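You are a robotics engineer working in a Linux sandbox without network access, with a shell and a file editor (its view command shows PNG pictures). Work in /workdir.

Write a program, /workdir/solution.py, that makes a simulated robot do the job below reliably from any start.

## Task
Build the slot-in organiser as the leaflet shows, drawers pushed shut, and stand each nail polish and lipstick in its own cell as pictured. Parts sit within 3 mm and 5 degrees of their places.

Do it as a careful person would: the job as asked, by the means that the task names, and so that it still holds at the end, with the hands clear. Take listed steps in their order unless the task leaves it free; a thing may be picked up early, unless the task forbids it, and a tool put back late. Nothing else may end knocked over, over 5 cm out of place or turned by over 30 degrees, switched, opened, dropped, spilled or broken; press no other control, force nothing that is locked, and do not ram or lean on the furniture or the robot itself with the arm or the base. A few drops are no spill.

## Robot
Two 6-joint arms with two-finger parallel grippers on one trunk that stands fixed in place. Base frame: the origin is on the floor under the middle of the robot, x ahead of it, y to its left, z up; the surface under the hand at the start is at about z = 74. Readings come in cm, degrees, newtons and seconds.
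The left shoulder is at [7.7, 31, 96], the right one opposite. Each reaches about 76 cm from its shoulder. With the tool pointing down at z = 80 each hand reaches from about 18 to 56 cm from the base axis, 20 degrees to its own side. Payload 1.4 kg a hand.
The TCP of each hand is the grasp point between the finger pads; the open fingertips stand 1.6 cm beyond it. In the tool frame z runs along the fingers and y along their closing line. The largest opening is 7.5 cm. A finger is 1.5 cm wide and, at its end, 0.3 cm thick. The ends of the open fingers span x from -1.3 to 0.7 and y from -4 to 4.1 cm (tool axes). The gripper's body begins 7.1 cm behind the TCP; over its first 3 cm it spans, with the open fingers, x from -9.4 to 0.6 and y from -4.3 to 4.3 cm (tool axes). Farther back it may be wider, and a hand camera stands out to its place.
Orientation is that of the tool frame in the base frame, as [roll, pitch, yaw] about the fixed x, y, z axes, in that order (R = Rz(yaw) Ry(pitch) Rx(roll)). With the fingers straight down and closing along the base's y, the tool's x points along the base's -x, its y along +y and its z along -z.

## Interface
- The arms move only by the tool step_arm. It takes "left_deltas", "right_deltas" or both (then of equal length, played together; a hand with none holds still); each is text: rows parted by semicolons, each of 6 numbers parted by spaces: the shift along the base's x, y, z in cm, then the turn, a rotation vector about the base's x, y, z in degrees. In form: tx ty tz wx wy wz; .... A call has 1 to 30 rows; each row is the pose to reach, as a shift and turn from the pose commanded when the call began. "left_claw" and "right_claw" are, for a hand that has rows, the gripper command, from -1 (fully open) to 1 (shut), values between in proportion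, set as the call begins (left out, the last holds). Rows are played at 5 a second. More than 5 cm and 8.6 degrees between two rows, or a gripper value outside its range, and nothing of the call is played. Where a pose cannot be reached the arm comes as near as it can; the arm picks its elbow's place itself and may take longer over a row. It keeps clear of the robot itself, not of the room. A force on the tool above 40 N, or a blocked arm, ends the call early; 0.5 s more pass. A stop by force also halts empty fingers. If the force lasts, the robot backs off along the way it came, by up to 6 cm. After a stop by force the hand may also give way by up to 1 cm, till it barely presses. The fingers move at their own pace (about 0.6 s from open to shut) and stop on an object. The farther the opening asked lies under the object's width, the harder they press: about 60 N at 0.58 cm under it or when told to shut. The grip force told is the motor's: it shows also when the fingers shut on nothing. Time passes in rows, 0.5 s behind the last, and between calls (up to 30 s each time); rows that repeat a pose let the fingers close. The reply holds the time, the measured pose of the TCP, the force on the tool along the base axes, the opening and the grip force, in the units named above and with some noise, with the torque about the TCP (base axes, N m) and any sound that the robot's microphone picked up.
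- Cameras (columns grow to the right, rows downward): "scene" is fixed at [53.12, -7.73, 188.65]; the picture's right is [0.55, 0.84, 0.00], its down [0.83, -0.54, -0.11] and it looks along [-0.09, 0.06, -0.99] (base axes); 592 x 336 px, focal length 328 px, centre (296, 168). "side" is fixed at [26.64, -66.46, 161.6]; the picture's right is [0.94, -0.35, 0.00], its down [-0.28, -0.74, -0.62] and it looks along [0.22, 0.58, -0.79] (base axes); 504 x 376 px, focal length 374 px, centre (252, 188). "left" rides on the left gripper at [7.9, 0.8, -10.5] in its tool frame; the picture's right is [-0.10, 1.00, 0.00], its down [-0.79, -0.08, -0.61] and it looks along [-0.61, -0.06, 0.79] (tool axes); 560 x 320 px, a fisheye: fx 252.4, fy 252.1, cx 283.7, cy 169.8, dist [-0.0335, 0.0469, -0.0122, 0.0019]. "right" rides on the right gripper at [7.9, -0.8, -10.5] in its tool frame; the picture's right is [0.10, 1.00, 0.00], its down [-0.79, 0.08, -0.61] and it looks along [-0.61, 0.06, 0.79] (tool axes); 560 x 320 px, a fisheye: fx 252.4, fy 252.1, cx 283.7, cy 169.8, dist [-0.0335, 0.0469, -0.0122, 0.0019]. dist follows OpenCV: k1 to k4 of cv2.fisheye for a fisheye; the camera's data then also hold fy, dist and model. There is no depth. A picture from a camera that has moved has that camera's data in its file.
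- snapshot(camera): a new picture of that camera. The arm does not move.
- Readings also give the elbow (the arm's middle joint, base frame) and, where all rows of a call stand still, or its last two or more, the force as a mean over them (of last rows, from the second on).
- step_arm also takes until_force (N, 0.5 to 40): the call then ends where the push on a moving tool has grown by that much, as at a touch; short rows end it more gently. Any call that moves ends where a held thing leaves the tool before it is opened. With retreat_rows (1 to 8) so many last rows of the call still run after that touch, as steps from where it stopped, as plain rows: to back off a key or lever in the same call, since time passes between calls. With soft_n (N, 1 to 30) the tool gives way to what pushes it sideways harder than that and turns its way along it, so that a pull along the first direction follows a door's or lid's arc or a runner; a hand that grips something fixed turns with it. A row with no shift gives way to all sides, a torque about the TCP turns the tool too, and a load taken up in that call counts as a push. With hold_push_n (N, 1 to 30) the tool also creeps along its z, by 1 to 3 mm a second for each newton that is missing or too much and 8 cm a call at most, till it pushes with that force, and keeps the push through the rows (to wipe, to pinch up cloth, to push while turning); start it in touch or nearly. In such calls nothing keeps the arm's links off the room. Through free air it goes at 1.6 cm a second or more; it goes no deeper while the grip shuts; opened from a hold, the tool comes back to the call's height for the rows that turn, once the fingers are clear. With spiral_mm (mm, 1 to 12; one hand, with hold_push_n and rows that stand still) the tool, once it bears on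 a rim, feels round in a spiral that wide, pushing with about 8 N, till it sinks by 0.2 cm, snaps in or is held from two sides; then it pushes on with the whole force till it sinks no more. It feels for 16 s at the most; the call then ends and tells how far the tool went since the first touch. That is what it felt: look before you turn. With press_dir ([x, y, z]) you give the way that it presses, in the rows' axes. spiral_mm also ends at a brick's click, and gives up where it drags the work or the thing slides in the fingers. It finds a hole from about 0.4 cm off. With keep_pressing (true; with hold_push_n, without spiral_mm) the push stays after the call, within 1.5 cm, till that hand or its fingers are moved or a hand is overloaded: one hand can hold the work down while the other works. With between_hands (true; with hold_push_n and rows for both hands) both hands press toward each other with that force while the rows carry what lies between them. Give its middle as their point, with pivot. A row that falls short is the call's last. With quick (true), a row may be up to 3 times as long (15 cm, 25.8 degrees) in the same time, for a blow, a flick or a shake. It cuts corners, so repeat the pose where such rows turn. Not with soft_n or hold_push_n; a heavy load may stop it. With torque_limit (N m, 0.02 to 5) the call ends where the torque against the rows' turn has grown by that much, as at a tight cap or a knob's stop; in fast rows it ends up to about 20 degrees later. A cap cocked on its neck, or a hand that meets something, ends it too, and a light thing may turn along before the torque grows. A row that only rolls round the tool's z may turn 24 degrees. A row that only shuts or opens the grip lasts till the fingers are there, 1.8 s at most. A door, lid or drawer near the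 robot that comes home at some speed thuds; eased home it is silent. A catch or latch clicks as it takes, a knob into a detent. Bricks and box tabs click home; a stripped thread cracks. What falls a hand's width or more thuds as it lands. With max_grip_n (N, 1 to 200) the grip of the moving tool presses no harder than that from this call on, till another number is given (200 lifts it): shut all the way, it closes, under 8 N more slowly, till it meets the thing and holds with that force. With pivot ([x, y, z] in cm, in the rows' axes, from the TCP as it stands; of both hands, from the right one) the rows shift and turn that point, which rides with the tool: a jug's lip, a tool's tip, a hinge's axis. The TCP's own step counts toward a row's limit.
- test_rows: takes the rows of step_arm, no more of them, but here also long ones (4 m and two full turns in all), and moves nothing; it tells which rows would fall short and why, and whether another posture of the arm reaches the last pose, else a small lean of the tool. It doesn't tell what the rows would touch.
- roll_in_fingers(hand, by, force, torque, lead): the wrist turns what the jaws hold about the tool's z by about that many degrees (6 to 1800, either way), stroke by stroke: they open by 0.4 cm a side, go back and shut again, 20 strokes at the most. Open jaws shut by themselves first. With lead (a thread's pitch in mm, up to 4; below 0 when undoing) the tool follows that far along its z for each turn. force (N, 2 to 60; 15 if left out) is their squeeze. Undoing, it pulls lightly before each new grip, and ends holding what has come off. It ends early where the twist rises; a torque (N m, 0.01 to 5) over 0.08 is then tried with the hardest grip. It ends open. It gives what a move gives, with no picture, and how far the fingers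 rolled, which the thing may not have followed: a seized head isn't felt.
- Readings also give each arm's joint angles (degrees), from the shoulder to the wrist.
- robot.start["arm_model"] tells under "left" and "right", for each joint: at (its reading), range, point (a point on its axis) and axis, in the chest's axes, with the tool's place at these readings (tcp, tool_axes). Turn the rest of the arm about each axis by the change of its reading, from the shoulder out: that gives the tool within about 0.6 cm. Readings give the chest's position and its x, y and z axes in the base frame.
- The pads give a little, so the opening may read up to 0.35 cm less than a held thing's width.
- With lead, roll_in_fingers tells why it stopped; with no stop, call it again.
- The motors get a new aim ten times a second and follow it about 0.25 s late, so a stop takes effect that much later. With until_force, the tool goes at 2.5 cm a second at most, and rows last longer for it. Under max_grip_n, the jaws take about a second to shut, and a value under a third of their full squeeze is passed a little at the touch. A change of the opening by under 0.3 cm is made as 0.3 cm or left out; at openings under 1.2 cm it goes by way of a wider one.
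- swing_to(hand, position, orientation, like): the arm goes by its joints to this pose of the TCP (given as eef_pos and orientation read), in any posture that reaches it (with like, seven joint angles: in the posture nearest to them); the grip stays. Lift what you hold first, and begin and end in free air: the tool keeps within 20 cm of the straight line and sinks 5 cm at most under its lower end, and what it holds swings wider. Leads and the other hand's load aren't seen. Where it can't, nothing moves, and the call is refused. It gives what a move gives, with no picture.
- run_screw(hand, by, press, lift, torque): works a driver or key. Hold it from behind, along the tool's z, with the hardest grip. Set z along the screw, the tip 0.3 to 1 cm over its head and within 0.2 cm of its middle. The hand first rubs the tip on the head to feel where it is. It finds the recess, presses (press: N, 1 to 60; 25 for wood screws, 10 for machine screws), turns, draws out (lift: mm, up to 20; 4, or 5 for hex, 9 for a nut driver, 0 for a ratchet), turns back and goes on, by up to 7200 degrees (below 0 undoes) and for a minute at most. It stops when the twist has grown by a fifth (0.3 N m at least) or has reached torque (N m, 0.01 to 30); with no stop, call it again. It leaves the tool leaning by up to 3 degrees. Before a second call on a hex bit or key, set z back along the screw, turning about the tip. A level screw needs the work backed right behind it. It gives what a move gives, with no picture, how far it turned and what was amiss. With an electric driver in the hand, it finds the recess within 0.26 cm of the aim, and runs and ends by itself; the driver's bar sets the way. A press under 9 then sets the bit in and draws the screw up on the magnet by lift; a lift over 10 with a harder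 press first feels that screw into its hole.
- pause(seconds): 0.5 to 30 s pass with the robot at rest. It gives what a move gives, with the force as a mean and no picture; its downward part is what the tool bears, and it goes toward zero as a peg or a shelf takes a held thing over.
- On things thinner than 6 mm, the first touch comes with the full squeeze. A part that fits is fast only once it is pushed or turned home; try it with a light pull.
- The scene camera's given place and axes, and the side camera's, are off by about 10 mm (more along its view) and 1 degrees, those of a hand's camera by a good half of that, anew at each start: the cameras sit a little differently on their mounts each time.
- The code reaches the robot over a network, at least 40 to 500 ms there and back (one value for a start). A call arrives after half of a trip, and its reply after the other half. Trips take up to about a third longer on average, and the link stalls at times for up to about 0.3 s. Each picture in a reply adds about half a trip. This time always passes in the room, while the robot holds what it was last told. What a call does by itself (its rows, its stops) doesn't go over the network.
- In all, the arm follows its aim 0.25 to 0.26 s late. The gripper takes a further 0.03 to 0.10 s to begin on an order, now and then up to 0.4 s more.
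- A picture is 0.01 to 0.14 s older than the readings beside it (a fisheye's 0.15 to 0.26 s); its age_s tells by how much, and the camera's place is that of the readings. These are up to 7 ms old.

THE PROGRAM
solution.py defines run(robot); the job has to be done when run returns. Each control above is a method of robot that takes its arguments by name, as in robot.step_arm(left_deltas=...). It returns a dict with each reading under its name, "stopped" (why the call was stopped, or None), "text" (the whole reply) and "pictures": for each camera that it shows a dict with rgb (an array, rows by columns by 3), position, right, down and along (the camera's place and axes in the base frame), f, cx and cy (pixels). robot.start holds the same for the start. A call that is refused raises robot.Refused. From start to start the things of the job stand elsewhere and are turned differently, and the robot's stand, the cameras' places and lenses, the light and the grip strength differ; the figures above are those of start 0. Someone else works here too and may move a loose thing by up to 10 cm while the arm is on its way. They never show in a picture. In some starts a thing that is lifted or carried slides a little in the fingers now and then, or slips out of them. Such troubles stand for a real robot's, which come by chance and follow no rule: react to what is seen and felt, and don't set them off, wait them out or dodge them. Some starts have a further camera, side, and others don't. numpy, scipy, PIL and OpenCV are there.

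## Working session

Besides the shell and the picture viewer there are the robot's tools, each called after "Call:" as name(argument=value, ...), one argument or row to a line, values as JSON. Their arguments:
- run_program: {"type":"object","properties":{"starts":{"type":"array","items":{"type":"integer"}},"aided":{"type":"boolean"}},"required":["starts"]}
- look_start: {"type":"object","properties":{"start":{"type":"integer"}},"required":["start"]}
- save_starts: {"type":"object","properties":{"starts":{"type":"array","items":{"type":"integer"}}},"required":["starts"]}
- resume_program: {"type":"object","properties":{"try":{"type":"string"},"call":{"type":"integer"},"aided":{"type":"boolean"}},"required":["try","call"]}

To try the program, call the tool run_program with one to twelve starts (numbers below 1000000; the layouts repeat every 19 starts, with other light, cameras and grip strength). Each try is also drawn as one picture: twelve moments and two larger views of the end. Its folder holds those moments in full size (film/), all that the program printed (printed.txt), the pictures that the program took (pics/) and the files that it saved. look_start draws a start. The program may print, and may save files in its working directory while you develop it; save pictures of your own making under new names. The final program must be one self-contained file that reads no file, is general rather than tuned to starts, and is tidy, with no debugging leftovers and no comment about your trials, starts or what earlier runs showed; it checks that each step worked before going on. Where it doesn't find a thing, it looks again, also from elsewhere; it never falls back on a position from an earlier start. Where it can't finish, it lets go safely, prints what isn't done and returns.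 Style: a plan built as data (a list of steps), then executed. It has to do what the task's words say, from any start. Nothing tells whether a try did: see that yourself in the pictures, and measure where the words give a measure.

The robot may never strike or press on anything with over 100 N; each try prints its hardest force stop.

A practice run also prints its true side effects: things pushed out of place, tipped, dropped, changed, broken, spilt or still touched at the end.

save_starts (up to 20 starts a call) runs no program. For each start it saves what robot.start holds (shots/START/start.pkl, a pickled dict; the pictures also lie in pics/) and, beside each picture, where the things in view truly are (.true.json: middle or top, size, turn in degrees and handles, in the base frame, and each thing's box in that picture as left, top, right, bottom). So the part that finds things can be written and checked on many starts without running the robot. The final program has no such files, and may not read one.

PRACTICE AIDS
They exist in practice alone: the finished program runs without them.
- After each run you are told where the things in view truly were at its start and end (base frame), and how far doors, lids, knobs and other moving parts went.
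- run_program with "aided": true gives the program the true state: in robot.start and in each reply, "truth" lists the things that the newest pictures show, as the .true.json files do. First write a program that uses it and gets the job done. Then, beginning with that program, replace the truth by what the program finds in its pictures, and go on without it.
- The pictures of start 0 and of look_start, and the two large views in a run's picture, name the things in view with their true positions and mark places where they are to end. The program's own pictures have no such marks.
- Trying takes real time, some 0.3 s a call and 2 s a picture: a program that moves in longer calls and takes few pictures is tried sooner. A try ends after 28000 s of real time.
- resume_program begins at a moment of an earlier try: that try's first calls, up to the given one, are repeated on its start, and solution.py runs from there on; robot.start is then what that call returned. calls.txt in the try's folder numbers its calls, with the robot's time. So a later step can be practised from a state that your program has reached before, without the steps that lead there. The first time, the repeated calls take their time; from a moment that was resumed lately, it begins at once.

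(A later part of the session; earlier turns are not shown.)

```bash
cd /workdir; cat src/80_strokes.py src/82_handling.py
```

```text
# ----------------------------------------------------------------------------------------------
# How each part is worked into its place. Poses, pushes (N) and spots are in the axes of that place.
# ----------------------------------------------------------------------------------------------

# The part goes to a pose and pushes there at one of its spots, while it is shaken by so much along and about its
# axes; afterwards that spot has to lie under a height. The first stroke of each list is in free air and is lined up
# by sight, like those that tell within how many cm.
Stroke = collections.namedtuple("Stroke", "at push spot rows shake under within",
                                defaults=((0, 0, 0), (0, 0, 0), 5, (0, 0, 0, 0, 0, 0), np.inf, None))


def back_panel_strokes(end, face):
    """A lower corner finds the groove, slides to its end, and the rest of the edge follows it down."""
    corner = np.array([10.1 * end, 0.3 * face, 0])
    tilted, pitched = about(corner, (-6 * face, 4 * end, 0)), about(corner, (0, 4 * end, 0))
    return [Stroke(shift(-0.45 * end, -0.3 * face, 1.5) @ tilted),
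            Stroke(shift(-0.45 * end, -0.3 * face, 0.7) @ tilted, (0, 0, -1.2), corner),
            Stroke(shift(-0.45 * end, 0.15 * face, 0.4) @ tilted, (0, 0.8 * face, -1.2), corner, 8),
            Stroke(shift(-0.2 * end, 0, 0.1) @ pitched, (0.8 * end, 0, -1.2), corner, 6, under=0.55),
            Stroke(shift(0.1 * end, 0, 0) @ about(corner, (0, 2.6 * end, 0)), (1.0 * end, 0, -1.5), corner, 6),
            Stroke(shift(0.1 * end, 0, 0), (1.0 * end, 0, -3), (0, 0, 0), 12, (0, 0, 0, 2, 0, 1)),
            Stroke(np.eye(4), (0, 0, -5), (0, 0, 0), 10, (0.1, 0, 0, 1, 0, 0.5))]


def side_panel_strokes(end, face):
    """The panel's body finds the back panel's slot, sinks to its floor, and slides forward till its own slot drops
    over the back panel."""
    joint = np.array([GROOVE_Y - SIDE_Y, 0, 0])
    edge = np.array([2.6, 0.3 * face, 0])
    rolled, pitched = about(edge, (-6 * face, 0, 0)), about(joint, (0, 8, 0))
    return [Stroke(shift(1.0, -0.3 * face, 6.7) @ rolled),
            Stroke(shift(1.0, -0.3 * face, 6.0) @ rolled, (0, 0, -1.0), edge),
            Stroke(shift(1.0, 0.15 * face, 5.8) @ rolled, (0, 1.2 * face, -1.0), edge, 8),
            Stroke(shift(1.0, 0, 5.3), (0, 0, -1.0), edge, 10, (0, 0.15, 0, 1.5, 0, 1), under=5.7),
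            Stroke(shift(0.9, 0, 2.9) @ pitched, (0, 0, -0.8), joint, 8, under=3.4),
            Stroke(shift(-0.35, 0, 2.8) @ pitched, (-0.8, 0, -0.8), joint, 14),
            Stroke(shift(0, 0, 2.3), (0, 0, -1.0), joint, 14, (0.1, 0.15, 0, 1.5, 0, 0), under=2.7),
            Stroke(shift(0, 0, 0.7), (0, 0, -1.2), (0, 0, 0), 10, (0, 0, 0, 1, 1, 0), under=1.3),
            Stroke(np.eye(4), (0, 0, -1.2), (0, 0, 0), 24, (0.15, 0, 0, 1, 1, 2.5)),
            Stroke(np.eye(4), (0, 0, -5), (0, 0, 0), 8, (0, 0, 0, 0.7, 0.7, 0.5))]


def deck_strokes(end, face):
    """The front tips of the side panels find their grooves one after the other, and the grooves' ends; then the
    deck comes down on the back panel."""
    tip, front = np.array([GROOVE_X * end, -4.4, 0]), np.array([0, -4.4, 0])
    tilted, pitched = about(tip, (4, 4 * end, 0)), about(front, (4, 0, 0))
    return [Stroke(shift(0.3 * end, -0.5, 1.3) @ tilted),
            Stroke(shift(0.3 * end, -0.5, 0.45) @ tilted, (0, 0, -1.2), tip),
            Stroke(shift(-0.25 * end, -0.5, 0.3) @ tilted, (-1.2 * end, 0, -1.2), tip, 10),
            Stroke(shift(0, -0.5, 0.15) @ pitched, (0, 0, -1.5), front, 20, (0.2, 0, 0, 0, 0, 0)),
            Stroke(shift(0, 0.1, 0.1) @ pitched, (0, 1.2, -1.2), front, 10),
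            Stroke(np.eye(4), (0, 0.5, -2), (0, 2, 0), 24, (0, 0.2, 0, 0, 0, 0.7)),
            Stroke(np.eye(4), (0, 0, -5), (0, 1, 0), 10, (0.1, 0.1, 0, 1, 0.7, 0.4))]


def long_divider_strokes(end, face):
    """One end dips into the well and finds its notch from inside; then the other end is shaken into its own."""
    tip = np.array([8.85 * end, 0, 0])
    pitched = about(tip, (0, 6 * end, 0))
    return [Stroke(shift(-0.8 * end, 0, 3.0) @ pitched),
            Stroke(shift(-0.8 * end, 0, 1.4) @ pitched),
            Stroke(shift(0.05 * end, 0, 1.4) @ pitched, (1.2 * end, 0, 0), tip + UP, 20, (0, 0.3, 0, 0, 0, 0)),
            Stroke(shift(0.05 * end, 0, 1.4), (1.5 * end, 0, -1), tip, 24, (0, 0, 0, 0, 0, 2)),
            Stroke(np.eye(4), (0, 0, -1.5), (0, 0, 0), 10, (0, 0, 0, 2, 1, 0.5)),
            Stroke(np.eye(4), (0, 0, -5), (0, 0, 0), 6)]


def short_divider_strokes(end, face):
    """The divider's body finds the long divider's slot; one end dips and finds its notch, and the other follows."""
    edge, tip = np.array([0.9 * end, 0.2 * face, 0]), np.array([4.15 * end, 0, 0])
    rolled, pitched = about(edge, (-7 * face, 0, 0)), about(edge, (0, 8 * end, 0))
    return [Stroke(shift(-0.9 * end, -0.2 * face, 3.7) @ rolled),
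            Stroke(shift(-0.9 * end, -0.2 * face, 2.9) @ rolled, (0, 0, -1.2), edge),
            Stroke(shift(-0.9 * end, 0.15 * face, 2.7) @ rolled, (0, 1.2 * face, -1.2), edge, 8),
            Stroke(shift(-0.9 * end, 0, 2.1) @ pitched, (0, 0, -1.2), edge, 10, (0, 0.15, 0, 1.5, 0, 1), under=2.7),
            Stroke(shift(0, 0, 2.1) @ pitched, (1.2 * end, 0, 0), tip + UP, 20, (0, 0, 0, 0, 0, 3)),
            Stroke(shift(0, 0, 1.3), (1.0 * end, 0, -1.2), (0, 0, 0), 14, (0, 0, 0, 1.5, 0, 1.5)),
            Stroke(shift(0, 0, 0.5), (0, 0, -1.2), (0, 0, 0), 16, (0.2, 0, 0, 1.5, 1.5, 0)),
            Stroke(np.eye(4), (0, 0, -5), (0, 0, 0), 8, (0, 0, 0, 1, 1, 1))]


def drawer_strokes(end, face):
    """The drawer's rear edge is set on the base's lip under the deck; one corner leads into the bay and finds its
    side; then the drawer slides in as far as the fingers allow."""
    heel, corner = np.array([0, 4.9, 0]), np.array([4.1 * end, 4.9, 0])
    raised, askew = about(heel, (9, 0, 0)), about(corner, (0, 0, 5 * end))
    return [Stroke(shift(0, -11, 0.6)),
            Stroke(shift(-0.35 * end, -8.55, 0.6) @ raised, (0, 0.2, 0), heel, 10),
            Stroke(shift(-0.35 * end, -8.5, 0.05) @ raised, (0, 0.3, -0.6), heel),
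            Stroke(shift(-0.35 * end, -8.3, -0.05) @ askew, (0, 0.2, -0.6), heel, 6),
            Stroke(shift(-0.35 * end, -7.65, -0.05) @ askew, (0, 0.3, -0.5), heel),
            Stroke(shift(0.15 * end, -7.65, -0.05) @ askew, (0.8 * end, 0.2, -0.5), corner, 6),
            Stroke(shift(0.1 * end, -7.3, -0.05), (0.6 * end, 0.5, -0.5), heel, 14, (0.2, 0, 0, 0, 0, 0)),
            Stroke(shift(0, -6.0, 0), (0, 0.5, -0.3), heel, 10, (0.15, 0, 0, 0, 0, 1)),
            Stroke(shift(0, -3.2, 0), (0, 0.5, 0), heel, 12, (0, 0, 0, 0, 0, 1))]


def bottle_strokes(end, face):
    return [Stroke(shift(z=3.8)), Stroke(shift(z=0.45), within=0.12), Stroke(shift(z=-0.1))]


STROKES = {BACK: back_panel_strokes, SIDE: side_panel_strokes, DECK: deck_strokes, LONG: long_divider_strokes,
           SHORT: short_divider_strokes, DRAWER: drawer_strokes,
           **{SHAPES[name]: bottle_strokes for name in POLISHES + LIPSTICKS}}


def variants(shape):
    """The lists of strokes for a part, with either end and either face leading."""
    ends = (1, -1) if isinstance(shape, Solid) else (1,)
    faces = (1,) if shape in (DECK, LONG, DRAWER) else ends
    return [STROKES[shape](end, face) for end in ends for face in faces]


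def courses(shape):
    return [[stroke.at for stroke in strokes] for strokes in variants(shape)]


def stations(shape):
    """A rough course: where a part is, untilted, at the first and at the last of its strokes."""
    strokes = STROKES[shape](0, 0)
    return [[pose(strokes[0].at[:3, 3]), strokes[-1].at]]


def place_on_base(name):
    parent, at = PLACES[name]
    return at if parent == "base" else place_on_base(parent) @ at


# ----------------------------------------------------------------------------------------------
# Taking, dragging and setting down
# ----------------------------------------------------------------------------------------------


class Lost(Failed):
    """A thing is not where it was taken to be."""

    def __init__(self, thing):
        super().__init__(f"the {thing.name} is not where it was")
        self.thing = thing


def company(world, *things):
    """These things, what carries them, and their neighbours."""
    group = list(things) + world.near(things[-1].centre, 7)
    for thing in group:
        if isinstance(thing.on, Thing):
            group.append(thing.on)
    return list(dict.fromkeys(group))


def behold(world, arms, *things):
    """Looks at things and their neighbours; the things have to show."""
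    sight = world.look(arms, company(world, *things)).adopt()
    for thing in reversed(things):
        if not sight.sure(thing, pieces=8):
            raise Lost(thing)
    return sight


def hover(world, arm, thing, at):
    """Brings a hand to a pose given in a thing's axes, by sight."""
    for _ in range(3):
        if arm.slack(arm.reading(thing.T @ at)) < 0:
            raise NoWay(f"the {thing.name} is just out of reach")
        world.glide(arm, [thing.T @ at])
        behold(world, [arm], thing)
        if apart(arm.T, thing.T @ at)[0] < 0.6:
            break


def reach_for(world, arm, thing, grip, push=(0, 0, 0), shut=0.0):
    """Brings the open fingers round a thing, to a grip given in its axes, and shuts them. Gives the hand's pose
    before they shut."""
    ways, up = GRASPS[thing.shape], thing.T[2, :3]
    top = (corners(thing.shape.hull) @ up).max()
    if thing.shape is RACK:
        top = TRAY_FLOOR + (3 if world["middle divider"].on is thing else RAIL)
    closing = unit(grip[:3, 1] - up * (grip[:3, 1] @ up))
    back = unit(closing * (grip[:3, 2] @ closing) - grip[:3, 2])
    depth = (top - apply(grip, TIP * UP) @ up + 0.5) / (back @ up) + 0.3
    travel(world, arm, arm.within_reach(shift(z=1.5) @ thing.T @ pose((depth + 2.5) * back) @ grip))
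    thing.spread = np.maximum(thing.spread, STANDING * (thing.on is None))
    behold(world, [arm], thing)
    world.grip(arm, ways.opening)
    for aside in (0, 0.2, -0.2):
        hover(world, arm, thing, pose(depth * back + aside * closing) @ grip)
        poses = [thing.T @ pose(far * back + aside * closing) @ grip for far in (depth - 0.6, 0)]
        world.move(arm, poses, 0.6, push=push, spot=TIP * UP)
        before = arm.T
        if arm.read[2, 3] - arm.aim[2, 3] < 0.45:
            world.grip(arm, shut)
            if abs(arm.opening - ways.width) < 0.35:
                return before
            world.grip(arm, ways.opening)
        world.move(arm, [pose(thing.T[:3, :3] @ back * depth) @ arm.T])
        thing.spread = np.maximum(thing.spread, LEANING * (thing.on is world["rack"]))
    thing.missed.append(grip)
    raise Failed(f"the fingers did not shut on the {thing.name}")


def pick(world, thing, hold):
    """Takes a thing and draws it clear of what it stood on or in."""
    arm, ways, seated = hold.arm, GRASPS[thing.shape], thing.rides_on(world["base"])
    grip = hold.take @ ways.taken[hold.index, hold.slant]
    miss = offset(thing.T @ grip, reach_for(world, arm, thing, grip)) * (1, 0, 1, 0, 1, 0)
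    thing.put(arm, inv(ways.held[hold.index] @ step(miss)), IN_HAND, pose(ways.points[hold.index]))
    arm.holds = thing
    if seated:
        withdraw(world, arm)
    else:
        world.move(arm, [pose(0.9 * (thing.T[:3, 2] + UP)) @ arm.T], 0.5)


def seat_of(world, thing):
    parent, at = PLACES[thing.name]
    return world[parent].T @ at


def way_out(thing):
    return np.array([0, -1.0, 0]) if thing.shape is DRAWER else UP


def withdraw(world, arm):
    """Draws a held part straight out of its place, to where its strokes begin."""
    thing, seat = arm.holds, seat_of(world, arm.holds)
    back = np.abs(way_out(thing)) * (variants(thing.shape)[0][0].at - inv(seat) @ thing.T)[:3, 3]
    world.move(arm, [pose(seat[:3, :3] @ back) @ arm.T], 0.5)


def let_go(world, arm, on, spread):
    """Opens the fingers round what they hold, which now rests on something, and draws them back."""
    thing, ways = arm.holds, GRASPS[arm.holds.shape]
    rests, arm.holds = thing.T, None
    thing.put(on, rests if on is None else inv(on.T) @ rests, spread)
    world.relax(arm)
    world.grip(arm, ways.width + 1.2)
    world.move(arm, [shift(z=0.7) @ arm.T @ shift(z=-3.3)], 0.8)


def parking_spots(world, thing):
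    """Free places for a part to stand on the table or on the tray, the best first, with their costs."""
    low, high = thing.shape.hull[:, :2] + [[-0.9], [0.9]]
    radius = min(2.5, (high - low).min() / 2)
    marks = [np.linspace(a + radius, b - radius, math.ceil((b - a - 2 * radius) / 4 - 1e-6) + 1) for a, b in zip(low, high)]
    feet = np.array([(x, y, 1, radius) for x, y in itertools.product(*marks)])
    yaws = [0] if isinstance(thing.shape, Round) else range(0, 360, 30)
    spots = np.array([flat(x, y, z, yaw) for x in range(26, 66, 2) for y in range(-70, 70, 2)
                      for z in [world.floor((x, y, TABLE))] for yaw in yaws])
    balls, tray = np.vstack([moved(T, feet) for T in spots]), world["tray"]
    gaps = [gaps_to_boxes(balls, other.T, other.shape.hull[None]) for other in world.known() + world.fixtures
            if other not in (thing, tray) and not other.held]
    gaps += [cKDTree(world.kept_free[:, :3]).query(balls[:, :3])[0] - radius - 1, world.on_table(balls) - 3.5]
    inside = (tray.shape.hull[1, :2] - np.abs(apply(inv(tray.T), balls[:, :3])[:, :2])).min(1)
    gaps += [4 * (np.where(balls[:, 2] > TABLE + 1.25, inside, -inside) - radius)]
    gap = np.min(gaps, 0).reshape(len(spots), -1).min(1)
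    spots, gap = spots[gap > 1], gap[gap > 1]
    costs = 6 / gap + 0.04 * np.linalg.norm(spots[:, :3, 3] - thing.centre, axis=1)
    best = np.argsort(costs)[:1500]
    return spots[best], costs[best]


def park(world, thing):
    """Stands a part at a free place from which it can be taken to where it belongs."""
    ways, (spots, costs), lifted = GRASPS[thing.shape], parking_spots(world, thing), [[shift(z=2), np.eye(4)]]
    goal = world.site @ place_on_base(thing.name)
    there = {arm: giving(arm, thing.shape, spots, lifted).min(1) + ways.costs for arm in world.arms}
    later = np.min([(there[arm] + giving(arm, thing.shape, goal, stations(thing.shape)).min(0)).min(1)
                    for arm in world.arms], 0)
    costs = costs + np.minimum(later, 8 + 0.2 * np.linalg.norm(spots[:, :3, 3] - goal[:3, 3], axis=1))
    if thing.held:
        poses = spots[:, None] @ ways.turns @ inv(thing.at)
        now = crowding(world, strain(thing.on, poses, 2), poses, ways.width + 1.2, [thing])
        spots, now = spots @ ways.turns[now.argmin(1)], now.min(1)
    else:
        now = np.min([(there[arm] + taking(arm, thing.shape, thing.T).min((0, 2))).min(1) for arm in world.arms], 0)
    for T in spots[np.argsort(costs + now)[:min(8, np.isfinite(now).sum())]]:
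        if thing.held:
            return set_down(world, thing.on, T)
        hold = choose(world, thing, T, lifted)
        if hold:
            pick(world, thing, hold)
            return set_down(world, hold.arm, T @ hold.give)
    raise Failed(f"no free place for the {thing.name}")


def set_down(world, arm, T):
    thing = arm.holds
    travel(world, arm, shift(z=2) @ T @ inv(thing.at))
    world.look([arm], company(world, thing)).adopt()
    world.move(arm, [shift(z=0.4) @ T @ inv(thing.at)], 0.6)
    world.move(arm, [T @ inv(thing.at)], 0.15, push=-1.5 * UP)
    let_go(world, arm, None, ROUGH / 2)
    thing.at = flat(*thing.at[:2, 3], T[2, 3], yaw_of(thing.at))
    behold(world, [arm], thing)


def in_the_way(world, balls, margin=1.0):
    return [thing for thing in world.small() if gaps_to_boxes(balls, thing.T, thing.shape.hull[None]).min() < margin]


def clear(world, balls, but=()):
    """Parks the bottles and drawers that stand among some balls."""
    kept, world.kept_free = world.kept_free, np.vstack([world.kept_free, balls])
    try:
        for thing in in_the_way(world, balls):
            if thing not in but:
                park(world, thing)
    finally:
        world.kept_free = kept


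def glide_path(start, goal, via=None, long_way=False):
    """Poses on the table from one to another: straight, or by a point at which all the turning is done."""
    angle = wrap(yaw_of(goal) - yaw_of(start))
    angle -= long_way * math.copysign(360, angle)
    marks = [np.r_[start[:2, 3], 0], np.r_[goal[:2, 3], angle]]
    if via is not None:
        marks[1:1] = [np.r_[via, 0], np.r_[via, angle]]
    rows = [marks[0]]
    for a, b in zip(marks, marks[1:]):
        rows += list(np.linspace(a, b, math.ceil(np.linalg.norm((b - a) / (2.5, 2.5, 12))) + 1)[1:])
    return np.array([flat(x, y, TABLE, yaw_of(start) + yaw) for x, y, yaw in rows])


def drags(world, thing, path, crowded):
    """The cheapest series of grips that drag a thing along a path: their cost, and for each the arm, the grip and
    the poses."""
    ways, but = GRASPS[thing.shape], [thing, world["middle divider"]] + world.small()
    grips = ways.taken.reshape(-1, 4, 4)
    fixed = (ways.costs[:, None] + ways.slant_costs).ravel() + shyness(thing, grips)
    poses = path[:, None] @ grips
    costs = np.array([strain(arm, poses, 1.5) + fixed for arm in world.arms])
    if crowded:
        costs[costs > np.sort(costs, axis=2)[:, :, 150:151]] = np.inf
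        costs = np.array([crowding(world, each, shift(z=0.9) @ poses, ways.opening, but) for each in costs])
    plans = {len(path) - 1: (0.0, [])}
    for first in reversed(range(len(path) - 1)):
        worst, plans[first] = np.maximum.accumulate(costs[:, first:], axis=1), (np.inf, [])
        for last in range(first + 1, len(path)):
            side, k = np.unravel_index(np.argmin(worst[:, last - first]), worst[:, 0].shape)
            cost = 3 + worst[side, last - first, k] + plans[last][0]
            if cost < plans[first][0]:
                plans[first] = (cost, [(world.arms[side], grips[k], path[first:last + 1])] + plans[last][1])
    return plans[0]


def drag(world, thing, arm, grip, path, pull):
    """Pinches a lip or a rail of a thing and slides it along a path, pulling with so many newtons."""
    riders = [other for other in world.small() if world.floor(other.centre) > TABLE and thing.shape is RACK
              and (np.abs(apply(inv(thing.T), other.centre)[:2]) < thing.shape.hull[1, :2]).all()]
    swept = [moved(T, thing.balls) for T in path]
    hand = np.vstack([moved(T @ grip @ shift(z=-back), hand_balls(OPEN / 2)) for T in path for back in (0, 3)])
    first = len(hand) // len(path)
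    clear(world, np.vstack(swept + [hand]), but=set(riders) - set(in_the_way(world, hand[:first], 0.5)))
    riders = [other for other in riders if other.T[2, 3] > TABLE + 0.25]
    press, shut = (3.5, GRASPS[RACK].width - 0.22) if thing.shape is RACK else (1.0, 0.0)
    reach_for(world, arm, thing, grip, push=-press * UP, shut=shut)
    before, held = thing.T, inv(arm.T) @ thing.T
    way = pull * unit(path[-1][:3, 3] - path[0][:3, 3])
    try:
        world.move(arm, [T @ inv(held) for T in path[1:]], 0.9, 3.5, push=way - press * UP, spot=TIP * UP)
    finally:
        now = arm.T @ held
        thing.put(None, flat(*now[:2, 3], TABLE, yaw_of(now)), ROUGH / 2)
        for other in riders:
            other.put(None, thing.T @ inv(before) @ other.T, ROUGH / 2)
        world.relax(arm)
        world.grip(arm, GRASPS[thing.shape].opening)
        world.move(arm, [arm.within_reach(shift(z=1.5) @ arm.T @ shift(z=-4))])
    behold(world, [arm], thing)
```

```bash
cd /workdir; cat src/85_steps.py src/88_recover.py src/90_plan.py
```

```text
# ----------------------------------------------------------------------------------------------
# The steps of the job
# ----------------------------------------------------------------------------------------------

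# Room for the organiser, and in front of it for the drawers to go in.
WORK_ROOM = np.array([(x, y, 2, 3.0) for x in np.linspace(-10, 10, 7) for y in np.linspace(-15, 5, 7)])


KNOB = (0, -5.2, 2.0)

# How far the lower corners of a part may be seen from their places: along x and y, and upward.
LEEWAY = {**{shape: (0.35, 0.4, 0.3) for shape in (BACK, SIDE, DECK, LONG, SHORT)}, DRAWER: (0.6, 1, 0.6),
          **{SHAPES[name]: (0.26, 0.26, 0.6) for name in POLISHES + LIPSTICKS}}


def carrying(world, racks, sites, course_of, margin):
    """The cost of carrying the remaining parts to their places, for each place of the rack and of the organiser."""
    costs = np.zeros((len(racks), len(sites)))
    for name in ["deck", *RAILS, *DRAWERS]:
        thing, ways = world[name], []
        if thing.rides_on(world["base"]):
            continue
        starts = racks @ thing.at if thing.on is world["rack"] else thing.T[None]
        for arm in world.arms:
            take = taking(arm, thing.shape, starts, margin).min((1, 3)) + GRASPS[thing.shape].costs
            give = giving(arm, thing.shape, sites @ place_on_base(name), course_of(thing.shape), margin).min(1)
            ways.append(((np.minimum(take, 6) if name in DRAWERS else take)[:, None] + give).min(-1))
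        costs += np.minimum(*ways)
    return costs


def free_sites(world, racks):
    """Places for the organiser beside the trays, with their costs; a base that carries parts stays where it is."""
    base = world["base"]
    if any(thing.on is base for thing in world.known()):
        return base.T[None], np.zeros(1)
    sites = np.array([base.T] + [flat(x, y, TABLE, yaw) for x in np.arange(33, 52, 1.5) for y in range(-28, 13, 2)
                                 for yaw in range(-135, -44, 15)])
    rim = np.array([(x, y, 0.5, 0.1) for x in np.linspace(-10.7, 10.7, 7) for y in np.linspace(-5.8, 5.8, 4)])
    points = np.array([moved(T, rim) for T in sites])
    blocks = [(T, RACK.hull) for T in racks[[1, -1]]] + [(other.T, other.shape.hull) for other in world.trays() + world.fixtures]
    gap = np.min([gaps_to_boxes(points.reshape(-1, 4), T, hull[None]).reshape(len(sites), -1).min(1) for T, hull in blocks], 0)
    free = (gap > 1.5) & (world.on_table(points).min(1) > 1.5) & (sites[:, 0, 1] > 0.6)
    return sites[free], 4 / gap[free] + [0.7 * len(in_the_way(world, moved(T, WORK_ROOM))) for T in sites[free]]


def choose_site(world):
    """Decides where the organiser is to stand and how far the rack is to be drawn near, so that every part can be
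    carried straight to its place."""
    rack = world["rack"]
    racks = np.array([rack.T] + [world.rack_home @ shift(y=-pull) for pull in np.arange(0, 18, 1.5)])
    racks = racks[world.on_table(racks[:, :3, 3]) > 6]
    pulls = np.array([apart(rack.T, T)[0] for T in racks])
    sites, costs = free_sites(world, racks)
    costs = costs + np.where(pulls > 0.1, 2 + 0.2 * pulls, 0)[:, None]
    for margin in (AMPLE, (AMPLE + SPARE) / 2, SPARE):
        best = np.argsort((costs + carrying(world, racks, sites, stations, margin)).min(0))[:40]
        total = costs[:, best] + carrying(world, racks, sites[best], courses, margin)
        if np.isfinite(total).any():
            near, site = np.unravel_index(np.argmin(total), total.shape)
            world.site, world.rack_near = sites[best[site]], racks[near]
            swept = [moved(T, rack.balls) for T in racks[:max(near, 1) + 1]]
            world.kept_free = np.vstack([moved(world.site, WORK_ROOM)] + swept)
            return
    raise Failed("there is no place for the organiser that the hands can reach")


def slide(world, thing, goal, pull, within, vias=(None,)):
    """Drags a thing over the table till it is within so many cm and degrees of a goal."""
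    fixed = [thing] + world.small() + [other for other in world.known() if other.on is thing]
    fixed += world.fixtures * (thing.shape is RACK)
    for _ in range(5):
        if (np.array(apart(thing.T, goal)) < within).all():
            return
        paths = [glide_path(thing.T, goal, via, long_way) for via in vias for long_way in (False, True)[:len(vias)]]
        rooms = [world.room(shift(z=0.2) @ path, thing.balls + (0, 0, 0.5, 0), fixed) for path in paths]
        ranked = [(drags(world, thing, path, False)[0] + 0.1 * len(path) + 0.7 * len(in_the_way(
            world, np.vstack([moved(T, thing.balls) for T in path]))), k)
                  for k, (path, room) in enumerate(zip(paths, rooms)) if room.min() > min(0.6, room[0] - 0.2, room[-1] - 0.2)]
        plans = (drags(world, thing, paths[k], True) for _, k in sorted(ranked)[:6])
        plan = next((plan for cost, plan in plans if np.isfinite(cost)), None)
        if not plan:
            raise Failed(f"the {thing.name} cannot be dragged to its place")
        drag(world, thing, *plan[0], pull)
    raise Failed(f"the {thing.name} does not follow the hand")


def set_base(world, base):
    """Drags the base to the site, and clears the room round it."""
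    x, y = world.site[:2, 3]
    vias = [None, base.T[:2, 3]] + [(x + dx, y + dy) for dx in (0, 3, 7) for dy in (-5, 0, 5)]
    slide(world, base, world.site, 2.0, (1.3, 5), vias)
    world.site = base.T
    clear(world, moved(base.T, WORK_ROOM))


def draw_near(world, rack):
    slide(world, rack, world.rack_near, 5.5, (1.3, 6))


def put_back(world, rack):
    far = apart(rack.T, world.rack_home)[0]
    if far > 3:
        slide(world, rack, blend(world.rack_home, rack.T, 1.5 / far), 5.5, (1.5, 10))


def fetch(world, thing):
    """Takes a thing in a grasp that also serves at its place; what hinders that is moved first."""
    for _ in range(4):
        carry = functools.partial(choose, world, thing, seat_of(world, thing), courses(thing.shape))
        hold = carry() or thing not in world.small() and carry(margin=BARELY)
        if hold:
            return pick(world, thing, hold)
        hold = carry(but=world.small())
        if hold:
            ways = GRASPS[thing.shape]
            poses = [thing.T @ hold.take @ ways.taken[hold.index, hold.slant],
                     seat_of(world, thing) @ hold.give @ ways.held[hold.index]]
            clear(world, np.vstack([moved(T, hand_balls(ways.opening)) for T in poses]), but=[thing])
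        elif thing in world.small():
            park(world, thing)
        else:
            choose_site(world)
            set_base(world, world["base"])
            draw_near(world, world["rack"])
    raise Failed(f"the {thing.name} cannot be carried to its place")


def best_strokes(world, arm, thing):
    """The strokes and the turn of the held part that suit the arm and leave the most room."""
    ways, seat, choices = GRASPS[thing.shape], seat_of(world, thing), []
    for strokes, turned in itertools.product(variants(thing.shape), ways.turns):
        poses = np.array([seat @ stroke.at @ turned @ inv(thing.at) for stroke in strokes])
        cost = crowding(world, strain(arm, poses, margin=0.1), poses, ways.width + 1.2, [thing]).max()
        lever = np.linalg.norm(apply(turned, thing.pivot[:3, 3])[:2] - np.array(strokes[2].spot)[:2])
        choices.append((cost + 0.05 * lever, strokes, turned))
    choices = sorted((choice for choice in choices if np.isfinite(choice[0])), key=lambda choice: choice[0])
    if not choices:
        park(world, thing)
        raise Failed(f"the {thing.name} was held in a way that does not reach its place")
    choices = [choice for choice in choices if np.allclose(choice[2], choices[0][2])]
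    thing.attempts += 1
    return choices[(thing.attempts - 1) % len(choices)][1:]


def work_in(world, arm, seat, turned, stroke):
    """Plays one stroke."""
    thing, shake, push = arm.holds, np.array(stroke.shake, float), np.array(stroke.push, float)
    to_tool = turned @ inv(thing.at)
    start = inv(seat) @ arm.true(arm.aim) @ inv(to_tool)
    rows = np.arange(1, stroke.rows + 1)
    lead = stroke.rows if not shake.any() else max(4, stroke.rows // 2)
    swings = shake * np.sin(2 * math.pi * rows[:, None] / (11, 9, 5, 5, 6, 12)) * ramp(stroke.rows - rows, 0, 2)[:, None]
    poses = [blend(start, stroke.at, min(1, row / lead)) @ about(stroke.spot, swing[3:]) @ pose(swing[:3])
             for row, swing in zip(rows, swings)]
    nudges = min(0.8, 0.5 * np.linalg.norm(push)) * unit(np.diff(swings[:, :3], axis=0, prepend=0).round(3))
    world.play(arm, [arm.reading(seat @ T @ to_tool) for T in poses], seat[:3, :3] @ push,
               apply(inv(to_tool), stroke.spot), rest=1, nudges=nudges @ seat[:3, :3].T)
    spot = apply(inv(seat) @ thing.T @ inv(turned), stroke.spot)
    lag, leeway = apply(stroke.at, stroke.spot) - spot, 1.0 + np.linalg.norm(arm.sent[:3, 3] - arm.aim[:3, 3] - arm.trim)
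    if spot[2] > stroke.under or np.linalg.norm(lag) > leeway or (lag * np.sign(push)).max() > 0.9:
        raise Failed(f"the {thing.name} did not slip in")


def broadside(world, thing):
    """The direction from which a flat part shows best in its place."""
    return seat_of(world, thing)[:3, 1] if thing.name in RAILS else None


def watch(world, arm, thing, spare):
    """Brings the other hand's camera to bear on the held part and its place, if there is room for it."""
    other, across = world.other(arm), broadside(world, thing)
    points = np.vstack([top_points(thing), apply(seat_of(world, thing), corners(thing.shape.hull)[1::2] + 0.1 * UP)])
    try:
        return [arm, look_from(world, [other], points, far=24, height=40, across=across, spare=spare)]
    except NoWay:
        return [arm]


def misfit(thing, T):
    """How far a part is from a pose, in units of its leeway. A bottle gets more of it with each attempt."""
    feet, leeway = corners(thing.shape.hull)[::2], np.array(LEEWAY[thing.shape])
    if isinstance(thing.shape, Round):
        feet, leeway = np.zeros((1, 3)), leeway + 0.12 * max(0, thing.attempts - 2) * (1 - UP)
    miss = apply(inv(T) @ thing.T, feet) - feet
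    return (np.c_[np.abs(miss[:, :2]), miss[:, 2]] / leeway).max()


def confirm(world, eyes, thing, at):
    """Makes sure that a part which was let go sits at a pose on what carries it; looks again from elsewhere
    before it tells otherwise."""
    base, parent, trouble = world["base"], thing.on, Lost(thing)
    for height in (None, 55, 35):
        if height:
            eyes = [look_from(world, world.arms, top_points(thing), height=height, across=broadside(world, thing))]
        base.spread, thing.spread = np.maximum(base.spread, STANDING), LET_GO
        if world.look(eyes, company(world, thing, parent)).adopt().sure(thing, 10):
            if misfit(thing, parent.T @ at) < 1:
                return thing.put(parent, thing.at if isinstance(thing.shape, Round) else at, SEATED)
            trouble = Failed(f"the {thing.name} does not sit in its place")
    raise trouble


def line_up(world, eyes, thing, at, within):
    """Brings a held part to a pose at its place, by sight."""
    for _ in range(3):
        world.glide(thing.on, [seat_of(world, thing) @ at @ inv(thing.at)], 0.5, 2)
        behold(world, eyes, thing, world[PLACES[thing.name][0]])
        miss = offset(seat_of(world, thing) @ at, thing.T)
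        if np.linalg.norm(miss[:3] * (1, 1, 0.6)) < within and np.linalg.norm(miss[3:]) < 1.5:
            break


def fit_in(world, thing):
    """Fetches a part, works it into its place and lets go of it there."""
    parent, base = world[PLACES[thing.name][0]], world["base"]
    if not thing.held:
        fetch(world, thing)
    arm = thing.on
    strokes, turned = best_strokes(world, arm, thing)
    first, last = (seat_of(world, thing) @ strokes[k].at @ turned @ inv(thing.at) for k in (0, -1))
    make_room(world, arm, [first, last])
    travel(world, arm, arm.within_reach(shift(z=0.4 + way_out(thing)[2]) @ first))
    eyes, at = watch(world, arm, thing, [last]), PLACES[thing.name][1] @ strokes[-1].at @ turned
    base.spread = np.maximum(base.spread, STANDING)
    behold(world, eyes, thing, parent)
    line_up(world, eyes, thing, strokes[0].at @ turned, 0.25)
    try:
        for stroke in strokes[1:]:
            if stroke.within:
                line_up(world, eyes, thing, stroke.at @ turned, stroke.within)
            else:
                work_in(world, arm, seat_of(world, thing), turned, stroke)
        base.spread = np.maximum(base.spread, STANDING)
        if not world.look(eyes, company(world, thing, parent)).adopt().sure(parent):
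            raise Lost(parent)
        if misfit(thing, parent.T @ at) > 1:
            raise Failed(f"the {thing.name} did not go home")
    except Failed:
        thing.spread = IN_HAND
        world.relax(arm)
        withdraw(world, arm)
        raise
    let_go(world, arm, parent, LET_GO)
    confirm(world, eyes, thing, at)


def stand_back(world):
    for arm in world.arms:
        rest(world, arm)


def push_shut(world, drawer):
    """Pushes a drawer home by its knob, with the tips of the shut fingers."""
    base, ways = world["base"], []
    for arm, yaw, lean, slant in itertools.product(world.arms, (0, 180), range(-30, 31, 10), (22, 28, 34)):
        tips = grasp(KNOB, yaw, lean, -slant if yaw else slant)
        poses = np.array([drawer.T @ shift(y=-1.5) @ tips, seat_of(world, drawer) @ tips])
        cost = crowding(world, strain(arm, poses, 3), poses, 0.0, [drawer]).max()
        ways.append((cost + (lean / 18) ** 2 + 0.03 * apart(arm.T, poses[0])[0] + 0.01 * apart(arm.T, poses[0])[1], arm, tips))
    cost, arm, tips = min(ways, key=lambda way: way[0])
    if not np.isfinite(cost):
        raise Failed(f"the knob of the {drawer.name} is out of reach")
    travel(world, arm, arm.within_reach(drawer.T @ shift(0, -2.5, 4) @ tips))
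    base.spread, drawer.spread = np.maximum(base.spread, STANDING), RUNNING
    behold(world, [arm], base)
    world.grip(arm, 0)
    for push in (0.5, 1.2, 2.0):
        world.glide(arm, [drawer.T @ shift(y=-1.2) @ tips])
        world.look([arm], company(world, base, drawer)).adopt()
        seat = seat_of(world, drawer)
        world.move(arm, [seat @ shift(y=0.15) @ tips], 0.3, rest=4, push=push * seat[:3, 1], spot=TIP * UP)
        drawer.at, base.spread = PLACES[drawer.name][1], np.maximum(base.spread, STANDING)
        try:
            behold(world, [arm], base)
        finally:
            gap = max(0.0, -offset(seat_of(world, drawer), arm.T @ inv(tips))[1])
            world.move(arm, [seat @ shift(0, -2.5 - gap, 1) @ tips], 0.6)
        drawer.put(base, PLACES[drawer.name][1] @ shift(y=-gap), SEATED)
        if gap < 0.15:
            return rest(world, arm)
    raise Failed(f"the {drawer.name} does not shut")


# ----------------------------------------------------------------------------------------------
# Getting over troubles
# ----------------------------------------------------------------------------------------------


def regroup(world, step, trouble):
    """Brings what is known of the room up to date after a step has failed, and frees the hands for it."""
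    for arm in world.arms:
        if arm.holds and arm.opening < GRASPS[arm.holds.shape].width / 2:
            thing, arm.holds = arm.holds, None
            thing.put(None, flat(*thing.T[:2, 3], world.floor(thing.centre), yaw_of(thing.T)), ROUGH)
            trouble = Lost(thing)
    if isinstance(trouble, Lost):
        thing = trouble.thing
        if thing.on is world["rack"]:
            thing.put(thing.on, shift(*RAILS[thing.name][1:], TRAY_FLOOR), LEANING)
        while isinstance(thing.on, Thing):
            thing = thing.on
        if thing.on is None:
            locate(world, thing)
        else:
            thing.spread = 1.5 * IN_HAND
    for arm in world.arms:
        if arm.holds and arm.holds.name not in step.things:
            park(world, arm.holds)


def give_up(world):
    """Sets down what the hands hold, puts the rack back and takes the hands clear, as far as each can be done."""
    chores = [(park, arm.holds) for arm in world.arms if arm.holds]
    chores += [(put_back, world["rack"])] * (world.site is not None) + [(rest, arm) for arm in world.arms]
    for chore, subject in chores:
        try:
            chore(world, subject)
        except Failed as trouble:
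            print(f"Also not done: {trouble}.")


# ----------------------------------------------------------------------------------------------
# The plan
# ----------------------------------------------------------------------------------------------

Step = collections.namedtuple("Step", "words action things")
PLAN = [Step("find the parts", survey, []),
        Step("choose where to build", choose_site, []),
        Step("set the base there", set_base, ["base"]),
        Step("draw the rack near", draw_near, ["rack"]),
        *[Step(f"slot in the {name}", fit_in, [name]) for name in ("back panel", "left side", "right side", "deck")],
        *[Step(words.format(name), action, [name]) for name in DRAWERS
          for words, action in (("slide in the {}", fit_in), ("push the {} shut", push_shut))],
        *[Step(f"slot in the {place} divider", fit_in, [place + " divider"]) for place in ("long", "left", "right", "middle")],
        Step("put the rack back", put_back, ["rack"]),
        *[Step(f"stand the {name} in its cell", fit_in, [name]) for name in POLISHES + LIPSTICKS],
        Step("take the hands clear", stand_back, [])]
ATTEMPTS = 8


def carry_out(world, step):
    """Does one step; after a trouble it takes stock and tries again."""
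    trouble = None
    for _ in range(ATTEMPTS):
        try:
            if trouble:
                regroup(world, step, trouble)
            return step.action(world, *map(world.things.get, step.things))
        except Failed as error:
            trouble = error
    raise trouble


def run(robot):
    world = World(robot)
    for index, step in enumerate(PLAN):
        try:
            carry_out(world, step)
        except Exception as trouble:
            print(f"Stopped: {trouble}. Not done: " + "; ".join(step.words for step in PLAN[index:]) + ".")
            return give_up(world)
    print("The organiser is built and filled.")
```

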